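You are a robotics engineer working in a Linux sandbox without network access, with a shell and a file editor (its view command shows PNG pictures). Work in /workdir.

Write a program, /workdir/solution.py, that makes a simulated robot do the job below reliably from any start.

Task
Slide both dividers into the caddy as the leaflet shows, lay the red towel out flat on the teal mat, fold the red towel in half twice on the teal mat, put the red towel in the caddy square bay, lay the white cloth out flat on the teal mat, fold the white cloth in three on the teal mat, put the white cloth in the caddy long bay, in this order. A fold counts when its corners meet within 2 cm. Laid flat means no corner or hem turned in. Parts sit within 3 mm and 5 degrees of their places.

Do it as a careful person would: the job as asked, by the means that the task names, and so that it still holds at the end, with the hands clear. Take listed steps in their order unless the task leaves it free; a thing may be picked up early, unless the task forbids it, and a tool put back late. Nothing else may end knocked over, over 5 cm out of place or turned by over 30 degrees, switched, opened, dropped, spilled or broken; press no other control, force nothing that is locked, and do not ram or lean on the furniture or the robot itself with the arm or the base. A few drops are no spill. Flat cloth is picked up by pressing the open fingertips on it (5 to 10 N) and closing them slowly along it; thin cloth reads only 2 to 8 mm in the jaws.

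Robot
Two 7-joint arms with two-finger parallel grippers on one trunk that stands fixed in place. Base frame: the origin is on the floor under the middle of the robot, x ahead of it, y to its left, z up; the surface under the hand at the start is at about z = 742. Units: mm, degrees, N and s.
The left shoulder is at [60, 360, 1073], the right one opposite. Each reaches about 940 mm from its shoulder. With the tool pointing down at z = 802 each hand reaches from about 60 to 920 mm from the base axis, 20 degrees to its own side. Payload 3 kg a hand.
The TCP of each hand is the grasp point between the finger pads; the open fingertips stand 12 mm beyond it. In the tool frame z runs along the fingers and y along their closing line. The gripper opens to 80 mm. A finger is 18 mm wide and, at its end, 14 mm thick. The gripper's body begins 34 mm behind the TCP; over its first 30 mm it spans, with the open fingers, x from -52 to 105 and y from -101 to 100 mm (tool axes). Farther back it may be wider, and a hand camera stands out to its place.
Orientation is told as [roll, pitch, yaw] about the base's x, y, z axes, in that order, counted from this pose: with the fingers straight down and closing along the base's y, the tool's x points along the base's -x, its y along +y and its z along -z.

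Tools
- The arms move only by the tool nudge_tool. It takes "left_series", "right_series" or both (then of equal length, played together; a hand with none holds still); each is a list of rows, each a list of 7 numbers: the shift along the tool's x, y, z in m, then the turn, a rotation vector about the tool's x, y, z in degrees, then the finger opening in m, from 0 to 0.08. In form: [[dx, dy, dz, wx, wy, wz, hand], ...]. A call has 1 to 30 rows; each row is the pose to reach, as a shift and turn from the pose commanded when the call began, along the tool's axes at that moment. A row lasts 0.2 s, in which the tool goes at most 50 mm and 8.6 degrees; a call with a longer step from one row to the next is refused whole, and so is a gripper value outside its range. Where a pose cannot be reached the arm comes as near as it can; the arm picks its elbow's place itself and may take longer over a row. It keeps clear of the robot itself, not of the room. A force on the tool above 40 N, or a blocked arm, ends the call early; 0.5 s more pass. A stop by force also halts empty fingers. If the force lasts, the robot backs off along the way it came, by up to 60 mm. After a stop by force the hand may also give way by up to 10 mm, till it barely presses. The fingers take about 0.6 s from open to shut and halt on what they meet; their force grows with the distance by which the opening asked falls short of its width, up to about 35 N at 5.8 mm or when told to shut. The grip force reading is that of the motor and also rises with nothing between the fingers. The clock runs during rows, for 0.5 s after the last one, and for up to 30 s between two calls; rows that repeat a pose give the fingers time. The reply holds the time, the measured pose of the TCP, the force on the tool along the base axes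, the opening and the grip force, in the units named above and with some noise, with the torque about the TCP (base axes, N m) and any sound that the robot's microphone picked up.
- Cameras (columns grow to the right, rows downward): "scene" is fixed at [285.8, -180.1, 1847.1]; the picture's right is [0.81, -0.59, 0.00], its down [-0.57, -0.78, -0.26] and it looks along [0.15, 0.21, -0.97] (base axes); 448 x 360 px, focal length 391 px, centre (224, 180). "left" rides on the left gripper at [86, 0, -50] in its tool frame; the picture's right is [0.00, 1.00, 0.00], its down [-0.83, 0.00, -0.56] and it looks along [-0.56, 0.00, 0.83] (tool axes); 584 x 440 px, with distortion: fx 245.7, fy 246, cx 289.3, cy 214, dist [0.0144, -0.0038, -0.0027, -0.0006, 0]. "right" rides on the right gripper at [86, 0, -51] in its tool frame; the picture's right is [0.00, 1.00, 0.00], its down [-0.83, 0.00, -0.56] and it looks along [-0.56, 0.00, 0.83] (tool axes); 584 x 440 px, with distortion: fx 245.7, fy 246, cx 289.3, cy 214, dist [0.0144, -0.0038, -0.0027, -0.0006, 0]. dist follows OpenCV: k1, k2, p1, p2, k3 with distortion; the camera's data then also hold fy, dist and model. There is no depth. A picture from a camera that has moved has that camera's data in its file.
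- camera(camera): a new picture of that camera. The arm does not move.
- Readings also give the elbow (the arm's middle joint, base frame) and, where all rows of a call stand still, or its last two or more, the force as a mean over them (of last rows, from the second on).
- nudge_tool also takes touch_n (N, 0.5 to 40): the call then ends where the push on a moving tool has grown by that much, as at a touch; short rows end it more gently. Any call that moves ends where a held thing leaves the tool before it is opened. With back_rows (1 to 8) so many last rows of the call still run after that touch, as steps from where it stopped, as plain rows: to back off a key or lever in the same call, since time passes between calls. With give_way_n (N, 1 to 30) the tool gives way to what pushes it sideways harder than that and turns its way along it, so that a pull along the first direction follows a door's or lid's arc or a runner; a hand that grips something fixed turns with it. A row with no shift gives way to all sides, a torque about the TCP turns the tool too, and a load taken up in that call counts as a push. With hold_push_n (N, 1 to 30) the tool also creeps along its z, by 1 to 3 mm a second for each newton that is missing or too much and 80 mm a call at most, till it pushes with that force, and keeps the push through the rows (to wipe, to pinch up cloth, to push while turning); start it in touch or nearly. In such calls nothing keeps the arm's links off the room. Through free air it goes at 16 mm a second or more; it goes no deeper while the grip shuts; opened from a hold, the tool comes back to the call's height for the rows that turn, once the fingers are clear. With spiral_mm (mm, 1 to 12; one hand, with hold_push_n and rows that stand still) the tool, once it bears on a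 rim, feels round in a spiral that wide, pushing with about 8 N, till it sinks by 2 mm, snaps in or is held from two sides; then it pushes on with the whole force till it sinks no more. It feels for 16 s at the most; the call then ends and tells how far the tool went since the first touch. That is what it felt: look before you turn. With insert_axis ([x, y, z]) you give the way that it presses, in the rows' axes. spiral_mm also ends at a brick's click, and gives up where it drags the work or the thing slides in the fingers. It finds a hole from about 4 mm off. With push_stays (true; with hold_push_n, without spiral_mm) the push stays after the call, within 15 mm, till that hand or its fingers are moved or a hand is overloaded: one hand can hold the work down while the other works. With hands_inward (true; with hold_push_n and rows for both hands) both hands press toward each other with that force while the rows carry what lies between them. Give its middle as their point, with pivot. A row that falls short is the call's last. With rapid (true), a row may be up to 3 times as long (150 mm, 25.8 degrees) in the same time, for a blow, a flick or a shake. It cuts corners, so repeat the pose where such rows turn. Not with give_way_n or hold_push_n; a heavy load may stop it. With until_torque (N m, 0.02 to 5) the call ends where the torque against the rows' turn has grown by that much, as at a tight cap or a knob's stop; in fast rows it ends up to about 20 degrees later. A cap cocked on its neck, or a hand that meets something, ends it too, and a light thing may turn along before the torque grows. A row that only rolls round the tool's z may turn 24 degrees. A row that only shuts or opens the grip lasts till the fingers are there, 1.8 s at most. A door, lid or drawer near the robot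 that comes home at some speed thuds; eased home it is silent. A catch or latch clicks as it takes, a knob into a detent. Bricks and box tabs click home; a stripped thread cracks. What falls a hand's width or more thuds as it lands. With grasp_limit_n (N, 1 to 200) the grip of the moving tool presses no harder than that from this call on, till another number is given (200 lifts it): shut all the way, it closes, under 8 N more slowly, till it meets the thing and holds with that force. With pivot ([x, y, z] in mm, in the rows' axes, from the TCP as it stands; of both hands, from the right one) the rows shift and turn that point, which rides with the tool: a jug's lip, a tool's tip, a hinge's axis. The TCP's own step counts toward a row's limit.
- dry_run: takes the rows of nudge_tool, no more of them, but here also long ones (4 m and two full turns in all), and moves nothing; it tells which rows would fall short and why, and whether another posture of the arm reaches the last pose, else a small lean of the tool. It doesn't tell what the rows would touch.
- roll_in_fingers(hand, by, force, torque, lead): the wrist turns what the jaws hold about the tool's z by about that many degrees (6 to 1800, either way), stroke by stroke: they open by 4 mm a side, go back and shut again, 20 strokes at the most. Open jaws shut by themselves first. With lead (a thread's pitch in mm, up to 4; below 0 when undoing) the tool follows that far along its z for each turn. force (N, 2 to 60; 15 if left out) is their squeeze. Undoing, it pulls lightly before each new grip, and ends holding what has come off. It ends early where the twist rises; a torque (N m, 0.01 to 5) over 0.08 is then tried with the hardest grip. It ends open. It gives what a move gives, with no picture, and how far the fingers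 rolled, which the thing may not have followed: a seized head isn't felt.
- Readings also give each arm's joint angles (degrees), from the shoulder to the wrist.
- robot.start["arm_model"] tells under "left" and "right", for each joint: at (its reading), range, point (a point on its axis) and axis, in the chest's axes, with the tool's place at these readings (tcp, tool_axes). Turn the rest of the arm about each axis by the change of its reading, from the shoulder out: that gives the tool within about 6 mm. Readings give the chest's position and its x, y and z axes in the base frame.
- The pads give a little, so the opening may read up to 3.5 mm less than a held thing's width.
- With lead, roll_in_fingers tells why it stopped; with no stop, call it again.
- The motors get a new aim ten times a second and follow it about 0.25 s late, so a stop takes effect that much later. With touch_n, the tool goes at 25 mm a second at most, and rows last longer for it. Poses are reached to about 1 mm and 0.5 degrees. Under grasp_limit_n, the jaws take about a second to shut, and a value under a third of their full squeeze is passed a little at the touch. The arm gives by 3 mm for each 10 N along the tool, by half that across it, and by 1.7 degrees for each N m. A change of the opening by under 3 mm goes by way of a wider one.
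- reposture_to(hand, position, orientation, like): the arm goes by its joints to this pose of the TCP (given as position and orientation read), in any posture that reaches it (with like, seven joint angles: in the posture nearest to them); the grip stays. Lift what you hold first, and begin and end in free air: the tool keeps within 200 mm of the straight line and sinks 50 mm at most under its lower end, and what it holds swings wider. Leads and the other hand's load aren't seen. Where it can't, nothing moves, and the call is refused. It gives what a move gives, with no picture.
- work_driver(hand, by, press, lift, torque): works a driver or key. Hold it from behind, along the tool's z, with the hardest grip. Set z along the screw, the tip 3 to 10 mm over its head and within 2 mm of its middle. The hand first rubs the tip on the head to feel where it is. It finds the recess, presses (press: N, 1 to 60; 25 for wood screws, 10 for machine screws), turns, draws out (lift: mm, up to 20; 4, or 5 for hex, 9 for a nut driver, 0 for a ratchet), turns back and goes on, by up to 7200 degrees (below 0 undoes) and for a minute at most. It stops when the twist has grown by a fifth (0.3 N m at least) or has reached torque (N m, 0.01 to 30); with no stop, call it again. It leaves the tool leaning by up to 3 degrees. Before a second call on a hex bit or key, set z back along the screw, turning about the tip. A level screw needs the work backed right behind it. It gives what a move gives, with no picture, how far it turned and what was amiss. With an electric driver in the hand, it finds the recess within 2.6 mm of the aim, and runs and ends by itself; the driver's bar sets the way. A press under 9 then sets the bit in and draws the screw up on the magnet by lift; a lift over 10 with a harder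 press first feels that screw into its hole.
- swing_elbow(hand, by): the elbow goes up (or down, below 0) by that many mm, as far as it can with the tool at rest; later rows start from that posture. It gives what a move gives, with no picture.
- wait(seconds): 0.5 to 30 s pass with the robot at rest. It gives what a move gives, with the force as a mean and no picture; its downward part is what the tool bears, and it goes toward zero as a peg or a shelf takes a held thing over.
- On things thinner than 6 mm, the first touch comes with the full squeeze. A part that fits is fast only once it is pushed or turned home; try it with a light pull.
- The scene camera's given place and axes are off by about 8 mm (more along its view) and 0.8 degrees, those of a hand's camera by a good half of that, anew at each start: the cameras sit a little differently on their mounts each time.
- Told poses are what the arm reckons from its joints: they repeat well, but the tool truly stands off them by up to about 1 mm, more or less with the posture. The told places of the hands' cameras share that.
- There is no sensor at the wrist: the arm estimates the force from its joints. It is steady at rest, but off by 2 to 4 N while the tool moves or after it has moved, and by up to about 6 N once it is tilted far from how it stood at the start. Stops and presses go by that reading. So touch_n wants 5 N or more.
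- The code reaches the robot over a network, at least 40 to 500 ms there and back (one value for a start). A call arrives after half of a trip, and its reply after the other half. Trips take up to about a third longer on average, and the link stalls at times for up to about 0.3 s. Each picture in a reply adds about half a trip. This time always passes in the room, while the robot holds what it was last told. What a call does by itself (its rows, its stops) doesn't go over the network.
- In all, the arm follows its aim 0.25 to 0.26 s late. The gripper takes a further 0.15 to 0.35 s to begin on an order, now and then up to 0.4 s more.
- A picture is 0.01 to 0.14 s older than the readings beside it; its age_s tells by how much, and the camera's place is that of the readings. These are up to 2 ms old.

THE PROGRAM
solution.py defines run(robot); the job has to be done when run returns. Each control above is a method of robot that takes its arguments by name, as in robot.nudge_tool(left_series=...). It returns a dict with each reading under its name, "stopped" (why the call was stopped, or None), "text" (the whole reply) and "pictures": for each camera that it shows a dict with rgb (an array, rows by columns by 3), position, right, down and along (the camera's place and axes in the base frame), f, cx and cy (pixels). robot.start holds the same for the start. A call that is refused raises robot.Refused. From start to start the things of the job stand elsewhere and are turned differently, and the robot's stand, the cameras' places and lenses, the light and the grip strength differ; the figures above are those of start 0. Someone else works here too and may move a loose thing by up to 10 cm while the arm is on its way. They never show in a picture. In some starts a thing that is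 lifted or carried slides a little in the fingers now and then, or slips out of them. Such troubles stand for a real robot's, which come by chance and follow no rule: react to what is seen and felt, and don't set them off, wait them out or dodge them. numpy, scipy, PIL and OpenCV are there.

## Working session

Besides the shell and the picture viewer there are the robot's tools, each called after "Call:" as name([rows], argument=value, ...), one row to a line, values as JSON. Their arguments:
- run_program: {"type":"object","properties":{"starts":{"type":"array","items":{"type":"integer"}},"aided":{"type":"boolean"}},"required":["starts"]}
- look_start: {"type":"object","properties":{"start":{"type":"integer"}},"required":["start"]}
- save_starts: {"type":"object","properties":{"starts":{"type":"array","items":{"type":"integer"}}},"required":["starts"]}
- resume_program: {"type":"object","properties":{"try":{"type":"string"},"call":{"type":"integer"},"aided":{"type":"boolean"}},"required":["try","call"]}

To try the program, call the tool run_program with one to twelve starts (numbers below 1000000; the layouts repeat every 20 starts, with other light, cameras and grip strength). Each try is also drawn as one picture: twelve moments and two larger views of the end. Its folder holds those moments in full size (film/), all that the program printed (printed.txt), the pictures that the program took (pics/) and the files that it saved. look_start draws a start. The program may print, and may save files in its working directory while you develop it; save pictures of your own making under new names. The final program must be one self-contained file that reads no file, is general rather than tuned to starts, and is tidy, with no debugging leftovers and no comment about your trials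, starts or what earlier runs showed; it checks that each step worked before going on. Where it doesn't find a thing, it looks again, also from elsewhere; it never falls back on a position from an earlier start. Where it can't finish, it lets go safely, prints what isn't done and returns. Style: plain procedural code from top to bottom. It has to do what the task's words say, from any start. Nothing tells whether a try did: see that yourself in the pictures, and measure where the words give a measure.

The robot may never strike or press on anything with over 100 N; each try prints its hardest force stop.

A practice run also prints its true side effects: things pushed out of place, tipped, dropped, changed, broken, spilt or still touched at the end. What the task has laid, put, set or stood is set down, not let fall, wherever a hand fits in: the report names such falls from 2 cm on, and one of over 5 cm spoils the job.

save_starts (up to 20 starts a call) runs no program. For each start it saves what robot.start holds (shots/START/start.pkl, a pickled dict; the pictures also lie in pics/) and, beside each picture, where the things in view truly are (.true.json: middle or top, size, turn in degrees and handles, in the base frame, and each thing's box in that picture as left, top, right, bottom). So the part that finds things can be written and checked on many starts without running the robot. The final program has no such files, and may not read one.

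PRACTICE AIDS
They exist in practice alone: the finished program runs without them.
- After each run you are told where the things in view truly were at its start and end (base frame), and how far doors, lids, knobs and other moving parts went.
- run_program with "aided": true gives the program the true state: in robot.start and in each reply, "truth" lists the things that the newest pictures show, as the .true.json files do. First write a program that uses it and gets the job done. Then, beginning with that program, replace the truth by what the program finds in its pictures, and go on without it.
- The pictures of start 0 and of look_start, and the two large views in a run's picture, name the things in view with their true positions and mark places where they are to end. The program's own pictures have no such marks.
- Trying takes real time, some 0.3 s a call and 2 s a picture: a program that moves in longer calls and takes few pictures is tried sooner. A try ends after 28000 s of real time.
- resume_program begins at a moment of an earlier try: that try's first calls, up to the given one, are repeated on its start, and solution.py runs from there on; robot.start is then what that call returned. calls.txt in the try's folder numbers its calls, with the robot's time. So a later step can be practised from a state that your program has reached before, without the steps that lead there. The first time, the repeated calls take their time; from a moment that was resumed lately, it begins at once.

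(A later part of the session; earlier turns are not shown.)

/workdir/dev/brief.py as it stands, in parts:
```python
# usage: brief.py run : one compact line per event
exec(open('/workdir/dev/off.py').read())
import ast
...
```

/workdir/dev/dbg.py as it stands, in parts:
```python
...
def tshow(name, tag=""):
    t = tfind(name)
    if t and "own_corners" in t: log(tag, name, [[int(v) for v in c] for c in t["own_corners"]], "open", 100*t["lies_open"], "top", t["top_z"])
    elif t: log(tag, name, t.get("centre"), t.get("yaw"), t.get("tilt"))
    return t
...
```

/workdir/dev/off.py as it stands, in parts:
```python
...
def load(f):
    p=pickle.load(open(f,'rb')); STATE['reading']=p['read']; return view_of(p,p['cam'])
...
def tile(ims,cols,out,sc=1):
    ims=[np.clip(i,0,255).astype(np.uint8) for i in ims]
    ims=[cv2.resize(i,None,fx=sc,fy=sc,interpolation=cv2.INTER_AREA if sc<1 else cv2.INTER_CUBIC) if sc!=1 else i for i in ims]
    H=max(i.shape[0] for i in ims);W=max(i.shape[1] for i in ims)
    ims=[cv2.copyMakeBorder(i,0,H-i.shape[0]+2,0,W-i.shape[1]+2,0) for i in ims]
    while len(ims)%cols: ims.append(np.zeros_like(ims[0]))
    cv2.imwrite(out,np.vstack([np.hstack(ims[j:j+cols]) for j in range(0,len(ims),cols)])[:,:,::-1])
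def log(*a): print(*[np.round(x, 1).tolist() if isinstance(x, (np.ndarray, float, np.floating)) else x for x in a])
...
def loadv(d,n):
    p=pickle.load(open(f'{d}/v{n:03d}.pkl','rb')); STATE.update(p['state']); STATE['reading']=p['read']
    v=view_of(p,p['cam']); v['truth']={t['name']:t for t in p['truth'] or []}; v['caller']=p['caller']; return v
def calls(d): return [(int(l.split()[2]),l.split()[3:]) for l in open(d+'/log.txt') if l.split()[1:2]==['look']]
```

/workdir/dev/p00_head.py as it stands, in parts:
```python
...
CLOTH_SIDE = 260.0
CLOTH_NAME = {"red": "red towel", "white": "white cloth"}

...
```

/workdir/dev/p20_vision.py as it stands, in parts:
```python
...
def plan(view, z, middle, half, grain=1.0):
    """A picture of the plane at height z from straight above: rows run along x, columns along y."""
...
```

View /workdir/v/a.png

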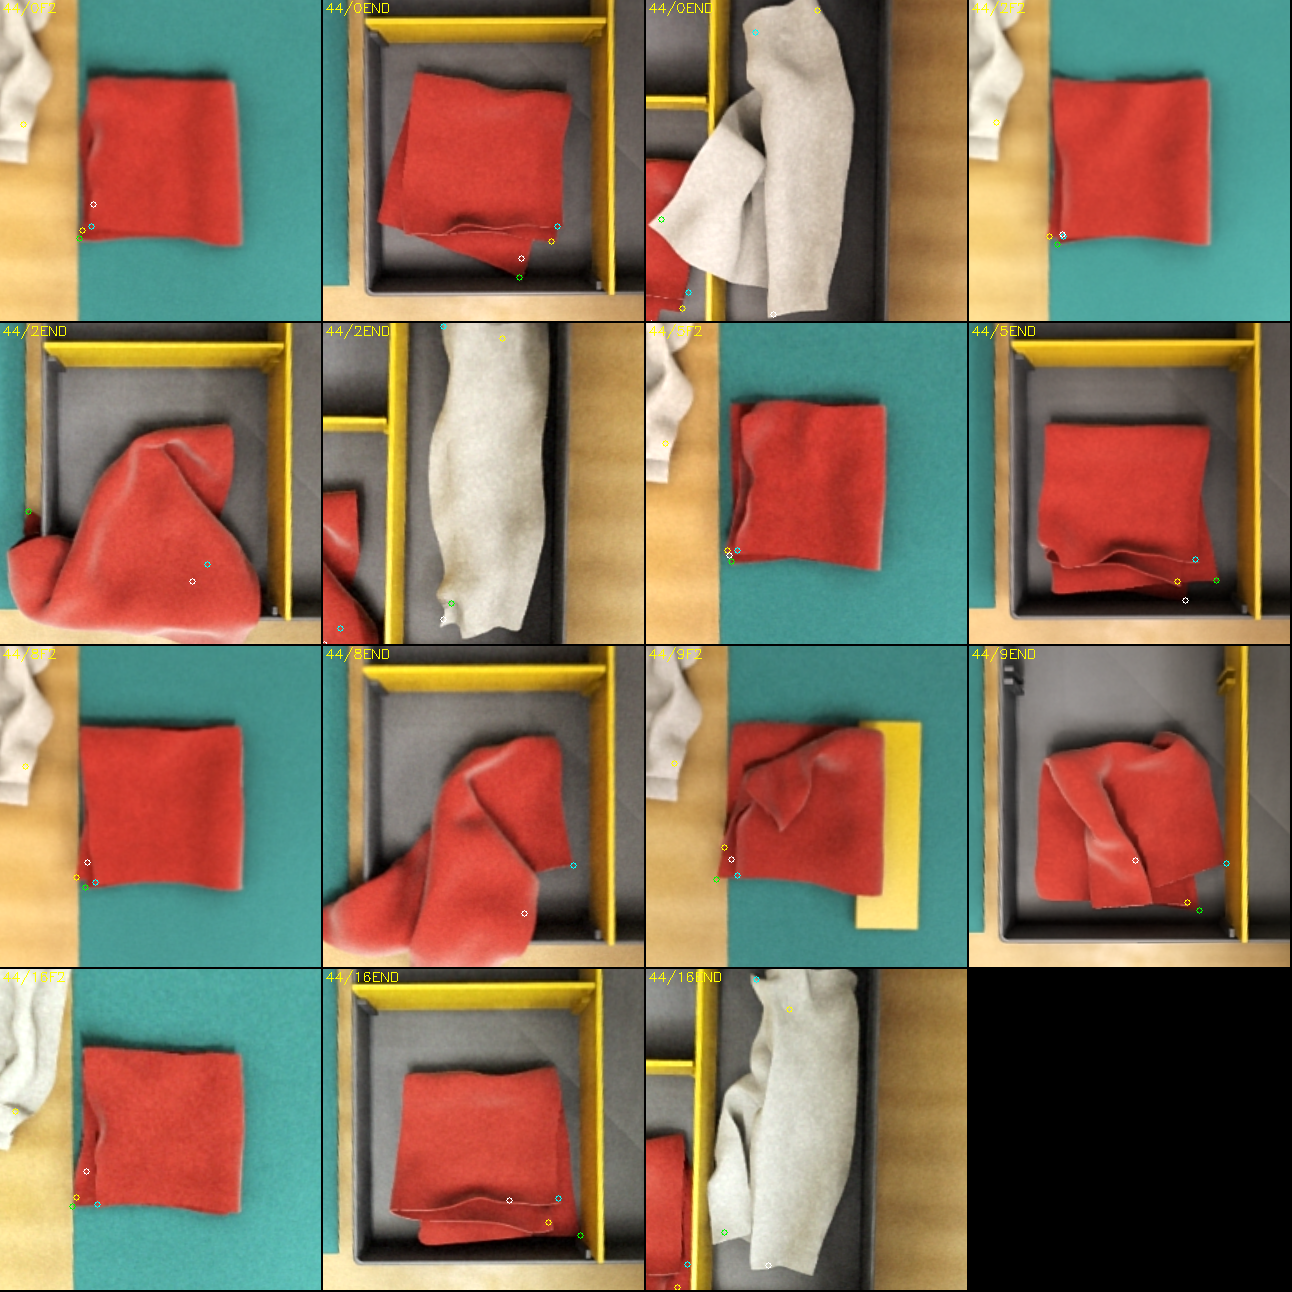

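```bash
cd /workdir; for s in 0 1 2 3 4 10 16; do echo == $s; grep -E "TUNE" runs/044_start$s/log.txt | cut -c1-200; awk '/VAR white/,0' runs/044_start$s/log.txt | tac | awk '{print} /sides/{exit}' | tac | grep -v -E "swung|look|caddy|follow|DONE" | cut -c1-190; done; python3 - <<'E'
exec(open('/workdir/dev/off.py').read())
ims=[]
for s in (0,1,2,3,4,10,16):
    d=f'runs/044_start{s}'
    L=[l.split() for l in open(d+'/log.txt')]; k=[i for i,l in enumerate(L) if l[1:3]==['VAR','white']][0]
    for tag in ('F1','END'):
        l=[l for l in L[k:] if l[1:2]==['CLOTH'] and l[3]==tag][-1]
        v=loadv(d,int(l[2])); txt=' '.join(l); mid=np.array(eval(txt[txt.index('[',2):txt.index(']',txt.index('[',2))+1]))
        H=160; c=plan(v,746,mid,H,1.0); im=c['rgb']; im=np.clip(255*(im/np.percentile(im,99.5))**1.6,0,255).astype(np.uint8).copy()
        for kk,p in enumerate(v['truth'].get('white cloth',{}).get('own_corners',[])): cv2.circle(im,tuple(int(x) for x in ((np.array(p[:2])-c['origin']))[::-1]),3,[(0,255,0),(255,255,0),(0,255,255),(255,0,0)][kk])
        im=im[::-1,::-1].copy(); cv2.putText(im,str(s)+tag,(2,12),0,0.45,(255,255,0),1); ims.append(im)
tile(ims,4,'v/a.png')
E
```

```text
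== 0
[0|0] TUNE {'eside': 0, 'over': 8, 'cbite': 36.0, 'sbite': 44.0, 'zover': -6, 'zstroke': 14}
[622|1603] sides [247.4, 251.8, 257.1, 257.7] 65154.2
[648|1663] pinched l: [554.7, 162.3, 756.3] [-0.1, 7.7, -95.0] F[1.5, -0.2, 9.9] w0.0 g27.3 r: [538.9, -60.1, 756.8] [-0.2, 6.9, 84.8] F[2.6, 0.1, 9.9] w8.0 g26.6 
[650|1671] raised 0.0 2.4
[666|1726] pinched l: [553.0, 161.7, 756.4] [0.2, 7.9, -94.4] F[-2.3, -0.6, 8.9] w2.2 g15.8 
[668|1734] raised 2.2
[687|1792] CLOTH 46 F1 [439.7, 60.6] -89.6 LxW 263.1 93.7 gap 17.2 area% 32.7
[687|1792]  white cloth [[405, 194, 743], [408, -65, 743], [467, -58, 743], [479, 188, 747]] open 36.0 top 765.0
[708|1855] pinched l: [436.7, 159.7, 756.1] [-6.0, -0.1, -89.5] F[5.7, -1.4, 8.8] w10.6 g33.0 r: [432.3, -39.1, 756.6] [6.7, -0.2, 90.2] F[7.2, 0.9, 9.0] w5.2 g23.6 
[710|1867] raised 10.4 4.8
[714|1898] hang white cloth [[437, 149, 743], [479, -70, 813], [461, -58, 855], [467, 187, 852]] open 24.0 top 884.0
[732|2000] stow l: [412.0, -380.9, 779.8] [-11.2, 0.0, 0.0] F[0.1, -1.0, -0.1] w2.4 g3.5 r: [612.0, -384.4, 779.1] [-9.6, -0.1, -179.6] F[-1.3, 0.9, 1.1] w3.2 g34.5 
[732|2000] hanging 35.1
[732|2008] hang white cloth [[464, -277, 760], [637, -392, 744], [630, -381, 770], [384, -375, 778]] open 33.0 top 801.0
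[752|2046] CLOTH 48 END [511.8, -382.1]
[752|2046]  white cloth [[464, -264, 775], [634, -391, 745], [616, -340, 745], [387, -355, 744]] open 37.0 top 800.0
== 1
[0|0] TUNE {'eside': 20, 'over': 8, 'cbite': 36.0, 'sbite': 34.0, 'zover': -10, 'zstroke': 14}
[640|1718] sides [256.4, 244.0, 246.6, 249.5] 62816.3
[652|1736] STOP stopped in row 7 (left hand): the force on the tool changed by as much as was asked; the commanded pose now lies on the 
[661|1786] pinched l: [560.9, 174.6, 757.5] [-0.4, 8.1, -91.3] F[0.4, -2.0, 8.4] w2.0 g35.0 r: [564.5, -54.0, 757.9] [-0.2, 7.0, 88.9] F[3.1, -3.2, 8.8] w2.0 g35.4 
[663|1798] raised 2.0 2.0
[678|1872] CLOTH 43 F1 [459.5, 62.8] -85.5 LxW 267.9 107.8 gap 18.6 area% 35.3
[678|1872]  white cloth [[398, 186, 747], [420, -66, 743], [508, -62, 746], [490, 193, 749]] open 38.0 top 766.0
[698|1939] pinched l: [462.0, 169.0, 757.3] [-6.5, -0.2, -85.5] F[7.0, 0.4, 8.3] w2.0 g35.3 r: [473.4, -42.5, 759.0] [6.9, -0.2, 94.2] F[3.5, -2.4, 11.2] w2.7 g35.2 
[700|1954] raised 2.0 2.0
[703|1980] hang white cloth [[395, 185, 747], [404, -61, 751], [505, -62, 868], [485, 193, 869]] open 40.0 top 884.0
[720|2070] stow l: [405.3, -367.4, 779.4] [-11.4, -0.2, 0.1] F[-0.6, -1.4, -2.0] w2.0 g34.9 r: [616.8, -370.4, 779.3] [-9.5, -0.1, -179.5] F[1.3, -1.0, -1.1] w2.0 g34.6 
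[720|2070] hanging 48.9
[720|2077] hang white cloth [[381, -229, 748], [455, -325, 793], [636, -368, 768], [385, -370, 767]] open 46.0 top 800.0
[739|2118] CLOTH 45 END [511.1, -380.8]
[739|2118]  white cloth [[384, -212, 746], [454, -305, 794], [627, -360, 754], [376, -355, 745]] open 50.0 top 800.0
== 2
[0|0] TUNE {'eside': 20, 'over': 2, 'tug': 12, 'cbite': 28.0, 'sbite': 52.0, 'zover': -6, 'zstroke': 0}
[626|1686] sides [245.5, 247.3, 253.7, 256.0] 62510.2
[647|1736] pinched l: [563.6, 168.7, 756.7] [0.3, 7.8, -88.1] F[-4.6, -2.1, 10.9] w1.4 g2.4 r: [562.8, -49.7, 756.4] [-0.3, 6.3, 91.7] F[0.0, 0.3, 9.0] w4.3 g3.9 
[649|1742] STOP stopped in row 5 (left hand): the held thing left the tool; the commanded pose is now the measured one
[651|1751] raised 0.4 2.2
[665|1802] pinched l: [565.0, 167.9, 756.9] [0.3, 7.6, -88.5] F[-0.6, -1.2, 8.9] w6.1 g6.7 
[667|1808] raised 2.2
[682|1849] CLOTH 49 F1 [458.6, 63.3] -89.9 LxW 270.9 93.0 gap 23.9 area% 32.1
[682|1849]  white cloth [[420, 198, 743], [421, -61, 743], [505, -53, 747], [479, 171, 760]] open 35.0 top 771.0
[700|1909] pinched l: [440.7, 171.2, 756.5] [-6.0, -0.1, -89.9] F[5.2, -0.2, 7.1] w13.3 g18.2 r: [452.3, -31.9, 755.9] [6.0, -0.3, 89.7] F[7.0, 1.1, 6.8] w5.0 g5.9 
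[702|1919] raised 13.0 2.9
[705|1941] hang white cloth [[499, 173, 825], [469, -56, 788], [477, -57, 862], [476, 172, 874]] open 22.0 top 877.0
[720|2040] stow l: [408.2, -384.1, 780.0] [-11.2, 0.1, 0.1] F[-1.5, -0.3, -2.0] w3.2 g24.2 r: [614.4, -388.6, 780.2] [-9.8, 0.2, -179.9] F[-0.1, 1.2, -2.1] w2.5 g24.4 
[720|2040] hanging 30.9
[720|2045] hang white cloth [[416, -356, 753], [632, -397, 744], [638, -387, 779], [405, -381, 793]] open 25.0 top 797.0
[739|2080] CLOTH 51 END [511.4, -380.3]
[739|2080]  white cloth [[414, -354, 757], [630, -395, 745], [639, -347, 749], [401, -347, 765]] open 33.0 top 775.0
== 3
[0|0] TUNE {'eside': 10, 'over': 12, 'ebite': 46.0, 'cbite': 28.0, 'sbite': 40.0, 'zover': -12, 'zstroke': 24}
[616|1715] sides [261.1, 247.9, 243.3, 265.6] 62828.5
[638|1771] pinched l: [563.6, 161.7, 756.6] [0.3, 7.8, -91.0] F[-3.0, -0.7, 8.8] w2.3 g10.2 r: [564.5, -64.2, 756.3] [0.1, 6.8, 89.6] F[-1.8, 3.1, 8.7] w2.2 g10.3 
[640|1778] raised 2.3 2.2
[654|1843] CLOTH 43 F1 [471.5, 52.0] 88.9 LxW 266.2 99.6 gap 15.7 area% 34.0
[654|1843]  white cloth [[424, 186, 743], [424, -71, 744], [509, -75, 743], [509, 180, 743]] open 37.0 top 760.0
[671|1891] pinched l: [474.3, 157.4, 756.3] [-6.1, 0.0, -90.9] F[6.8, -1.1, 8.0] w12.1 g26.2 r: [470.3, -51.3, 756.0] [6.7, -0.4, 88.5] F[6.2, -0.3, 9.1] w3.8 g20.0 
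[672|1900] raised 11.7 3.8
[675|1920] hang white cloth [[431, 130, 743], [518, -88, 802], [498, -76, 861], [507, 180, 859]] open 24.0 top 875.0
[689|2001] stow l: [404.6, -415.2, 828.2] [-14.2, 0.0, -0.2] F[0.5, -0.3, -1.2] w11.5 g24.3 r: [614.0, -423.1, 818.1] [-12.0, 0.0, 179.7] F[0.9, 2.2, 1.4] w3.6 g19.3 
[689|2001] hanging 39.9
[689|2004] hang white cloth [[468, -279, 745], [643, -415, 744], [635, -420, 807], [384, -410, 816]] open 40.0 top 832.0
[705|2031] CLOTH 45 END [509.3, -392.0]
[705|2031]  white cloth [[470, -274, 780], [643, -404, 748], [631, -405, 782], [380, -391, 749]] open 41.0 top 800.0
== 4
[0|0] TUNE {'eside': 20, 'over': 8, 'foldh': 5.5, 'cbite': 44.0, 'sbite': 44.0, 'zover': -6, 'zstroke': 14}
[779|2009] sides [253.0, 252.6, 253.4, 247.7] 63726.3
[804|2076] pinched l: [550.3, 165.0, 757.3] [0.3, 7.7, -89.7] F[-2.9, -0.3, 9.6] w2.2 g8.1 r: [556.5, -56.5, 756.5] [-0.2, 6.4, 90.2] F[2.7, 1.0, 9.0] w2.8 g5.3 
[806|2086] raised 2.2 2.5
[828|2183] CLOTH 60 F1 [438.5, 53.0] 84.4 LxW 267.8 107.8 gap 20.9 area% 35.4
[828|2183]  white cloth [[396, 192, 743], [372, -54, 757], [458, -80, 743], [493, 174, 743]] open 38.0 top 778.0
[847|2257] pinched l: [453.7, 150.0, 756.9] [-6.4, -0.2, -95.4] F[5.9, 0.7, 8.5] w3.0 g8.1 r: [427.8, -51.6, 759.5] [6.7, -0.2, 84.5] F[5.9, 0.8, 7.6] w6.8 g13.1 
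[849|2274] raised 2.5 4.5
[852|2305] hang white cloth [[417, 148, 743], [454, -75, 792], [459, -82, 857], [479, 172, 858]] open 24.0 top 873.0
[869|2409] stow l: [406.9, -377.4, 780.7] [-11.4, 0.2, 0.5] F[0.8, -0.3, -0.7] w2.2 g6.3 r: [612.8, -380.3, 780.2] [-9.7, 0.1, -179.6] F[0.5, 0.2, 0.8] w4.0 g26.9 
[869|2409] hanging 36.2
[869|2415] hang white cloth [[394, -365, 746], [617, -397, 744], [637, -375, 769], [385, -378, 770]] open 29.0 top 785.0
[888|2459] CLOTH 62 END [509.8, -378.8]
[888|2459]  white cloth [[392, -354, 745], [614, -392, 744], [621, -334, 755], [389, -340, 745]] open 32.0 top 786.0
== 10
[0|0] TUNE {'eside': 10, 'over': 12, 'ebite': 46.0, 'cbite': 28.0, 'sbite': 34.0, 'zover': -10, 'zstroke': 14}
[716|1865] sides [241.6, 255.8, 249.8, 244.1] 61790.9
[740|1939] pinched l: [535.9, 190.5, 756.7] [0.2, 7.8, -89.9] F[-6.6, 2.3, 16.8] w1.7 g31.6 r: [538.9, -24.1, 757.5] [0.0, 6.6, 90.3] F[-0.5, 0.2, 7.9] w2.3 g6.0 
[742|1952] raised 1.7 2.3
[760|2006] CLOTH 46 F1 [423.7, 84.0] -87.2 LxW 260.8 100.0 gap 16.6 area% 31.7
[760|2006]  white cloth [[367, 214, 741], [378, -38, 743], [465, -34, 759], [435, 215, 750]] open 36.0 top 767.0
[779|2057] pinched l: [424.4, 186.9, 755.9] [-6.4, 0.0, -87.3] F[6.7, -1.0, 9.0] w2.5 g30.3 r: [436.1, -17.7, 756.1] [6.7, 0.1, 92.8] F[5.5, 1.8, 8.7] w3.1 g9.8 
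[781|2070] raised 2.3 2.7
[784|2104] hang white cloth [[462, 221, 782], [467, -37, 781], [465, -30, 887], [454, 213, 876]] open 16.0 top 887.0
[802|2210] stow l: [407.7, -369.6, 778.7] [-11.3, -0.1, 0.5] F[-0.7, -1.4, -1.8] w2.3 g31.1 r: [614.8, -372.9, 779.9] [-9.6, 0.2, -179.5] F[1.2, -1.0, 1.3] w2.7 g8.4 
[802|2210] hanging 41.5
[802|2220] hang white cloth [[377, -404, 745], [631, -392, 745], [631, -375, 794], [385, -371, 781]] open 25.0 top 795.0
[821|2259] CLOTH 48 END [511.2, -379.7]
[821|2259]  white cloth [[372, -384, 745], [627, -383, 744], [633, -343, 751], [380, -337, 761]] open 32.0 top 766.0
== 16
[0|0] TUNE {'eside': 10, 'over': 2, 'tug': 8, 'ebite': 60.0, 'cbite': 44.0, 'sbite': 40.0, 'zover': -12, 'zstroke': 24}
[728|1967] sides [247.6, 251.9, 254.6, 252.2] 63189.5
[749|2012] pinched l: [547.4, 150.1, 756.7] [0.2, 8.2, -91.0] F[-2.2, -0.5, 8.9] w0.0 g25.1 r: [538.8, -66.8, 756.4] [-0.1, 6.8, 89.0] F[-3.4, 0.7, 9.2] w8.1 g25.4 
[751|2018] raised 0.0 1.9
[761|2051] pinched l: [547.2, 150.1, 756.7] [0.1, 7.8, -90.8] F[-1.3, -0.3, 10.1] w2.2 g24.6 
[763|2057] raised 2.2
[780|2110] CLOTH 49 F1 [439.8, 43.5] 87.0 LxW 261.1 99.6 gap 20.2 area% 32.6
[780|2110]  white cloth [[400, 179, 743], [405, -81, 743], [475, -85, 744], [480, 170, 744]] open 36.0 top 760.0
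[798|2162] pinched l: [445.1, 143.8, 756.5] [-6.3, -0.1, -93.0] F[3.9, -0.5, 9.8] w11.1 g31.9 r: [439.1, -55.0, 756.5] [6.3, 0.0, 86.7] F[4.0, 0.4, 7.8] w4.1 g10.5 
[799|2171] raised 11.1 2.6
[802|2193] hang white cloth [[411, 104, 743], [465, -71, 801], [461, -87, 869], [481, 165, 858]] open 24.0 top 875.0
[819|2280] stow l: [409.3, -379.6, 779.7] [-11.0, 0.0, 0.2] F[0.6, 0.8, 0.8] w2.6 g5.5 r: [608.8, -383.1, 779.3] [-9.9, 0.3, -179.7] F[-1.7, 1.9, -2.7] w2.6 g6.1 
[819|2280] hanging 40.8
[819|2284] hang white cloth [[425, -330, 779], [608, -377, 745], [637, -383, 775], [399, -383, 760]] open 32.0 top 788.0
[838|2322] CLOTH 51 END [509.1, -386.1]
[838|2322]  white cloth [[426, -319, 779], [607, -372, 745], [631, -345, 755], [399, -355, 744]] open 36.0 top 784.0
```

View /workdir/v/a.png

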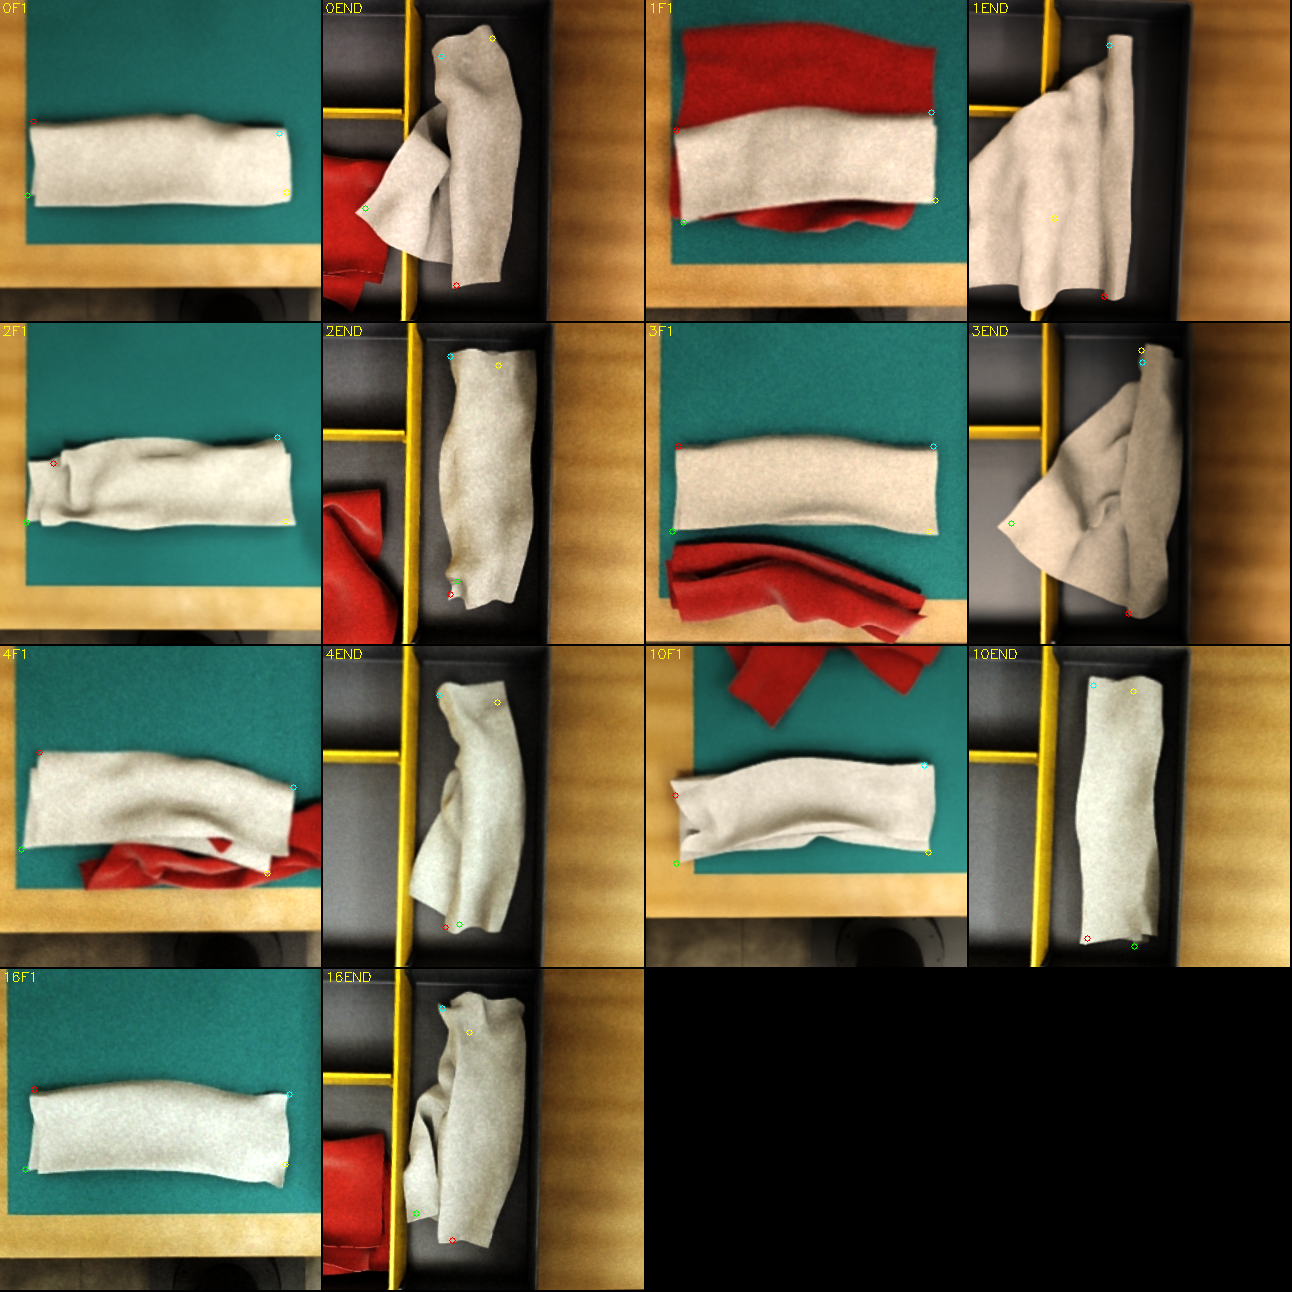

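```bash
cd /workdir; grep -H -E "WALL" runs/03[0-9]_*/log.txt runs/04[0-3]_*/log.txt | awk '{v=$3+0; if (v>150) print}' | cut -c6-130 | head -40; echo; diff <(sed -n '/^def lay_out/,/^def draw_smooth/p' dev/old_p60_o.txt) <(sed -n '/^def lay_out/,/^def draw_smooth/p' dev/p60_cloth.py) | cut -c1-220; python3 - <<'E'
import pickle,glob
for f in sorted(glob.glob('/workdir/runs/044_*/t_*1.pkl')):
    q=pickle.load(open(f,'rb')); r=q['read']
    if q['cam']=='left': print(f[14:],r['left_grip_width'],r['right_grip_width'],[int(a) for a in r['left_joint angles']])
E
```

```text
031_start12/log.txt:[425|929] WALL 152 [440, 278, 954] [-109, 30, 119, 153, -37, 50, -39]
031_start12/log.txt:[435|966] WALL 179 [398, 171, 1073] [-106, 36, 141, 145, -26, 68, -38]
031_start12/log.txt:[437|970] WALL 181 [397, 170, 1076] [-106, 36, 140, 144, -26, 68, -37]
031_start3/log.txt:[402|795] WALL 175 [542, 328, 766] [-55, 42, 46, 135, -36, 21, -72]
031_start3/log.txt:[403|799] WALL 175 [542, 329, 760] [-54, 43, 45, 135, -37, 21, -72]
031_start3/log.txt:[404|802] WALL 175 [542, 329, 759] [-54, 43, 45, 135, -37, 21, -72]
031_start3/log.txt:[406|805] WALL 158 [541, 328, 891] [-78, 30, 74, 139, -22, 35, -78]
031_start4/log.txt:[461|926] WALL 154 [441, 283, 956] [-110, 31, 119, 153, -38, 50, -42]
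031_start4/log.txt:[473|971] WALL 176 [398, 187, 1080] [-108, 36, 143, 143, -27, 73, -38]
031_start4/log.txt:[476|978] WALL 167 [398, 187, 1081] [-112, 34, 146, 144, -25, 71, -40]
032_start12/log.txt:[189|389] WALL 151 [393, 191, 1013] [-110, 30, 140, 150, -28, 62, -39]
032_start12/log.txt:[191|396] WALL 151 [393, 191, 1013] [-109, 30, 140, 150, -28, 62, -38]
032_start4/log.txt:[214|462] WALL 206 [394, 158, 1012] [98, -41, -59, 145, -42, 72, -22]
036_start10/log.txt:[241|547] WALL 174 [619, 145, 844] [-39, 59, 69, 112, -73, 63, -68]
036_start11/log.txt:[219|571] WALL 157 [616, 150, 843] [-37, 54, 65, 113, -68, 59, -70]

11a12,13
>     if way @ towards(mat_heading()) > 0:
>         lifted = on_mat(max(from_mat(lifted)[0], 30), from_mat(lifted)[1])
13c15
<     carry(together(side_by_side(held + 35 * hem["inward"], gap, 55, turn), side_by_side(lifted, gap, 130, turn)), step=30.0)
---
>     carry(together(side_by_side(held + 0.6 * (lifted - held), gap, 55, turn), side_by_side(lifted, gap, 130, turn)), step=30.0)
22,23c24,25
<     shake()
<     low = TUNE["drop"] if hem["by edge"] else 6
---
>     shake(HANDS)
>     low = 40 if hem["by edge"] else 6
044_start0/t_0452_l1.pkl 4.0 28.4 [45, 31, 22, 99, -14, 52, -16]
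044_start0/t_0713_l1.pkl 10.4 4.8 [-11, 12, 37, 138, -14, 45, -52]
044_start1/t_0702_l1.pkl 2.0 2.0 [20, 9, 3, 136, -7, 43, -55]
044_start10/t_0784_l1.pkl 2.3 2.7 [-13, 9, 37, 140, -10, 47, -56]
044_start16/t_0575_l1.pkl 3.3 28.5 [46, 32, 21, 98, -14, 51, -16]
044_start16/t_0802_l1.pkl 11.1 2.6 [5, 12, 22, 135, -11, 44, -56]
044_start2/t_0394_l1.pkl 11.2 27.4 [43, 31, 24, 99, -15, 52, -16]
044_start2/t_0704_l1.pkl 3.2 2.9 [9, 10, 15, 139, -10, 40, -56]
044_start3/t_0675_l1.pkl 11.7 3.8 [27, 12, -1, 135, -8, 39, -59]
044_start4/t_0852_l1.pkl 2.5 4.5 [17, 11, 10, 136, -9, 42, -61]
044_start5/t_0424_l1.pkl 4.0 28.5 [45, 32, 21, 100, -14, 50, -16]
044_start8/t_0449_l1.pkl 2.8 28.4 [43, 31, 23, 100, -14, 51, -16]
044_start9/t_0745_l1.pkl 3.4 28.3 [44, 31, 23, 98, -15, 53, -15]
```

```bash
cd /workdir; awk '/DONE long/,/VAR red/' runs/044_start9/log.txt | grep -v swung | cut -c1-210 | head -70; echo ======; awk '/DONE survey/,/DONE long/' runs/044_start6/log.txt | grep -v swung | cut -c1-260 | head -30
```

```text
[112|175] DONE long
[115|180] look 21 left look_down search
[118|184] look 22 left look_down find_divider
[121|188] look 23 left look_down find_divider
[121|189] sighted [510.1, 416.8, 769.3] 0.2 up [0.1, -2.5, 100.0] 256
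[121|189]  short divider [510.0, 417.0, 769.0] -90.0 0
[135|212] look 24 left look_along aim_divider
[135|212] through -0.8 [26, 26]
[135|212] along ([518.62, -295.38], -0.07)
[138|217] look 25 right look_from_side aim_divider
[138|218] side 136 caddy err [-7.8, 0.0] d [-9.0, 0.0, -1.1] [-0.0, 0.1, -0.0] now [529.1, -233.2, 849.2]
[138|218]  short divider [520.0, -233.0, 848.0] -90.0 0
[145|232] look 26 left look_along aim_divider
[145|232] through 0.4 [24, 24]
[145|232] along ([510.61, -295.41], -0.02)
[152|242] settled l: [555.9, -222.0, 835.5] [0.1, -0.4, -90.1] F[0.2, -2.3, -1.1] w3.7 g24.0 
[152|242] want [555.6, -221.6, 835.9]
[152|244] look 27 left slide_in fit_divider
[152|244]  short divider [556.0, -222.0, 821.0] 180.0 0
[156|251] look 28 left slide_in fit_divider
[156|251] entered l: [555.7, -224.3, 804.6] [0.2, 0.3, -90.0] F[1.5, -2.9, 4.1] w3.7 g23.6 
[156|251] width 17.4 14.7
[156|251]  short divider [555.0, -222.0, 791.0] -180.0 11
[160|260] look 29 left look_along aim_divider
[160|260] through -8.3 [24, 24]
[160|260] along ([510.61, -295.29], -0.15)
[163|266] look 30 right look_from_side aim_divider
[163|267] side 128 caddy err [0.0, -0.0] d [10.9, -0.0, 0.3] [0.0, 10.9, -0.1] now [500.0, -232.3, 844.4]
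[163|267]  short divider [500.0, -232.0, 843.0] -90.0 11
[170|280] look 31 left look_along aim_divider
[170|280] along ([510.4, -295.29], -0.2)
[177|291] settled l: [555.7, -230.2, 837.0] [-0.3, -10.9, -90.5] F[2.8, -2.1, 0.7] w3.7 g23.8 
[177|291] want [555.6, -230.0, 836.5]
[177|292] look 32 left slide_in fit_divider
[177|292]  short divider [556.0, -230.0, 823.0] 179.0 0
[180|300] look 33 left slide_in fit_divider
[180|300] entered l: [555.0, -232.5, 802.0] [0.1, -11.1, -90.1] F[-1.0, 1.0, -1.1] w3.7 g23.7 
[180|300] width 14.0 21.1
[180|300]  short divider [555.0, -233.0, 788.0] 180.0 0
[186|310] look 34 left look_along aim_divider
[186|310] along ([510.4, -295.48], -0.19)
[189|317] look 35 right look_from_side aim_divider
[189|317] side 137 caddy err [0.4, -0.0] d [-0.5, -0.0, -0.8] [-0.0, -0.4, -0.0] now [510.8, -233.2, 847.5]
[189|317]  short divider [510.0, -233.0, 846.0] -90.0 0
[196|335] look 36 left look_along aim_divider
[196|335] along ([510.78, -295.48], -0.12)
[203|347] settled l: [556.9, -230.6, 835.7] [0.1, -10.5, -89.8] F[0.8, 0.4, 0.4] w3.7 g23.7 
[203|347] want [556.7, -230.0, 836.0]
[203|348] look 37 left slide_in fit_divider
[203|348]  short divider [557.0, -230.0, 821.0] -180.0 0
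[207|356] look 38 left slide_in fit_divider
[207|356] entered l: [556.3, -232.5, 801.5] [-0.3, -10.7, -90.0] F[-1.2, -0.8, 0.2] w3.7 g23.7 
[207|356] width 10.2 18.5
[207|356]  short divider [556.0, -232.0, 787.0] -180.0 1
[211|367] look 39 left look_along aim_divider
[211|367] along ([510.78, -295.55], -0.2)
[214|373] look 40 right look_from_side aim_divider
[214|373] side 135 caddy err [-0.2, 0.0] d [-0.6, -0.0, 0.3] [0.0, 0.1, 0.0] now [512.4, -232.6, 847.4]
[214|373]  short divider [512.0, -233.0, 846.0] -90.0 0
[221|388] look 41 left look_along aim_divider
[221|388] along ([510.77, -295.55], -0.12)
[228|399] settled l: [555.2, -229.4, 836.0] [-0.1, -10.8, -90.5] F[1.9, -0.5, -0.6] w3.7 g24.2 
[228|399] want [555.1, -229.8, 836.2]
[228|400] look 42 left slide_in fit_divider
[228|400]  short divider [555.0, -229.0, 822.0] 180.0 0
[231|408] look 43 left slide_in fit_divider
[231|408] entered l: [555.2, -232.2, 802.5] [0.6, -10.6, -90.4] F[0.6, -0.9, -0.6] w3.7 g23.9 
[231|408] width 14.0 18.0
[231|408]  short divider [555.0, -232.0, 788.0] 180.0 1
[236|417] look 44 left look_along aim_divider
======
[54|76] DONE survey
[57|80] look 12 left look_down search
[62|86] look 13 left look_down find_divider
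[64|90] look 14 left look_down find_divider
[64|90] sighted [511.6, 471.0, 773.3] -0.2 up [0.0, 3.6, 99.9] 194
[64|90]  long divider [510.0, 476.0, 769.0] -90.0 0
[67|95] look 15 left look_down take_divider
[67|95] ribs [-2.700000047683716, -0.699999988079071, -3.4000000953674316, -2.0999999046325684]
[67|95] TROUBLE the long divider stands upside down
[67|95]  l: [575.7, 472.0, 966.2] [0.0, 20.4, 0.0] F[-1.0, -0.5, -0.7] w79.8 g0.1 r: [410.0, -470.0, 1012.9] [0.1, 0.0, 30.2] F[0.1, -0.6, 3.6] w80.1 g0.1 
[67|95]  long divider [510.0, 476.0, 769.0] -90.0 0
[67|95]  caddy [510.0, -295.0, 760.0] -90.0 0
[73|103] look 16 left look_down search
[76|107] look 17 left look_down find_divider
[78|111] look 18 left look_down find_divider
[78|111] sighted [509.3, 472.0, 771.2] -0.8 up [-2.2, 3.0, 99.9] 193
[78|111]  long divider [510.0, 476.0, 769.0] -90.0 0
[81|116] look 19 left look_down take_divider
[81|116] ribs [-4.0, -3.0, -3.0999999046325684, -0.699999988079071]
[95|139] look 20 left look_along aim_divider
[95|139] through 4.4 [27, 27]
[95|139] along ([509.88, -295.72], -0.15)
[98|146] look 21 right look_from_side aim_divider
[98|146] side 110 caddy err [0.6, -0.0] d [52.7, 0.0, 3.3] [-0.0, 0.0, -0.0] now [456.2, -318.9, 842.7]
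[98|146]  long divider [455.0, -315.0, 842.0] -90.0 0
[102|153] NOT THERE l: [495.3, -316.1, 853.7] [0.2, 1.2, -0.2] F[-0.8, 0.0, 0.1] w3.6 g38.2 r: [507.8, -540.1, 1036.1] [-0.3, -23.9, 89.9] F[1.8, 1.5, 0.7] w80.1 g0.1 
[102|153] {'left': (array([ 499.22015073, -319.69248291,  841.76421166]), array([[-9.98632310e-01,  2.65546225e-03, -5.22154908e-02],
       [ 2.65183975e-03,  9.99996474e-01,  1.38656753e-04],
       [ 5.22156749e-02, -1.21348729e-19, -9.98635831e-01]]))} time: 101.8
left_position: [495.3, -316.1, 853.7]
```

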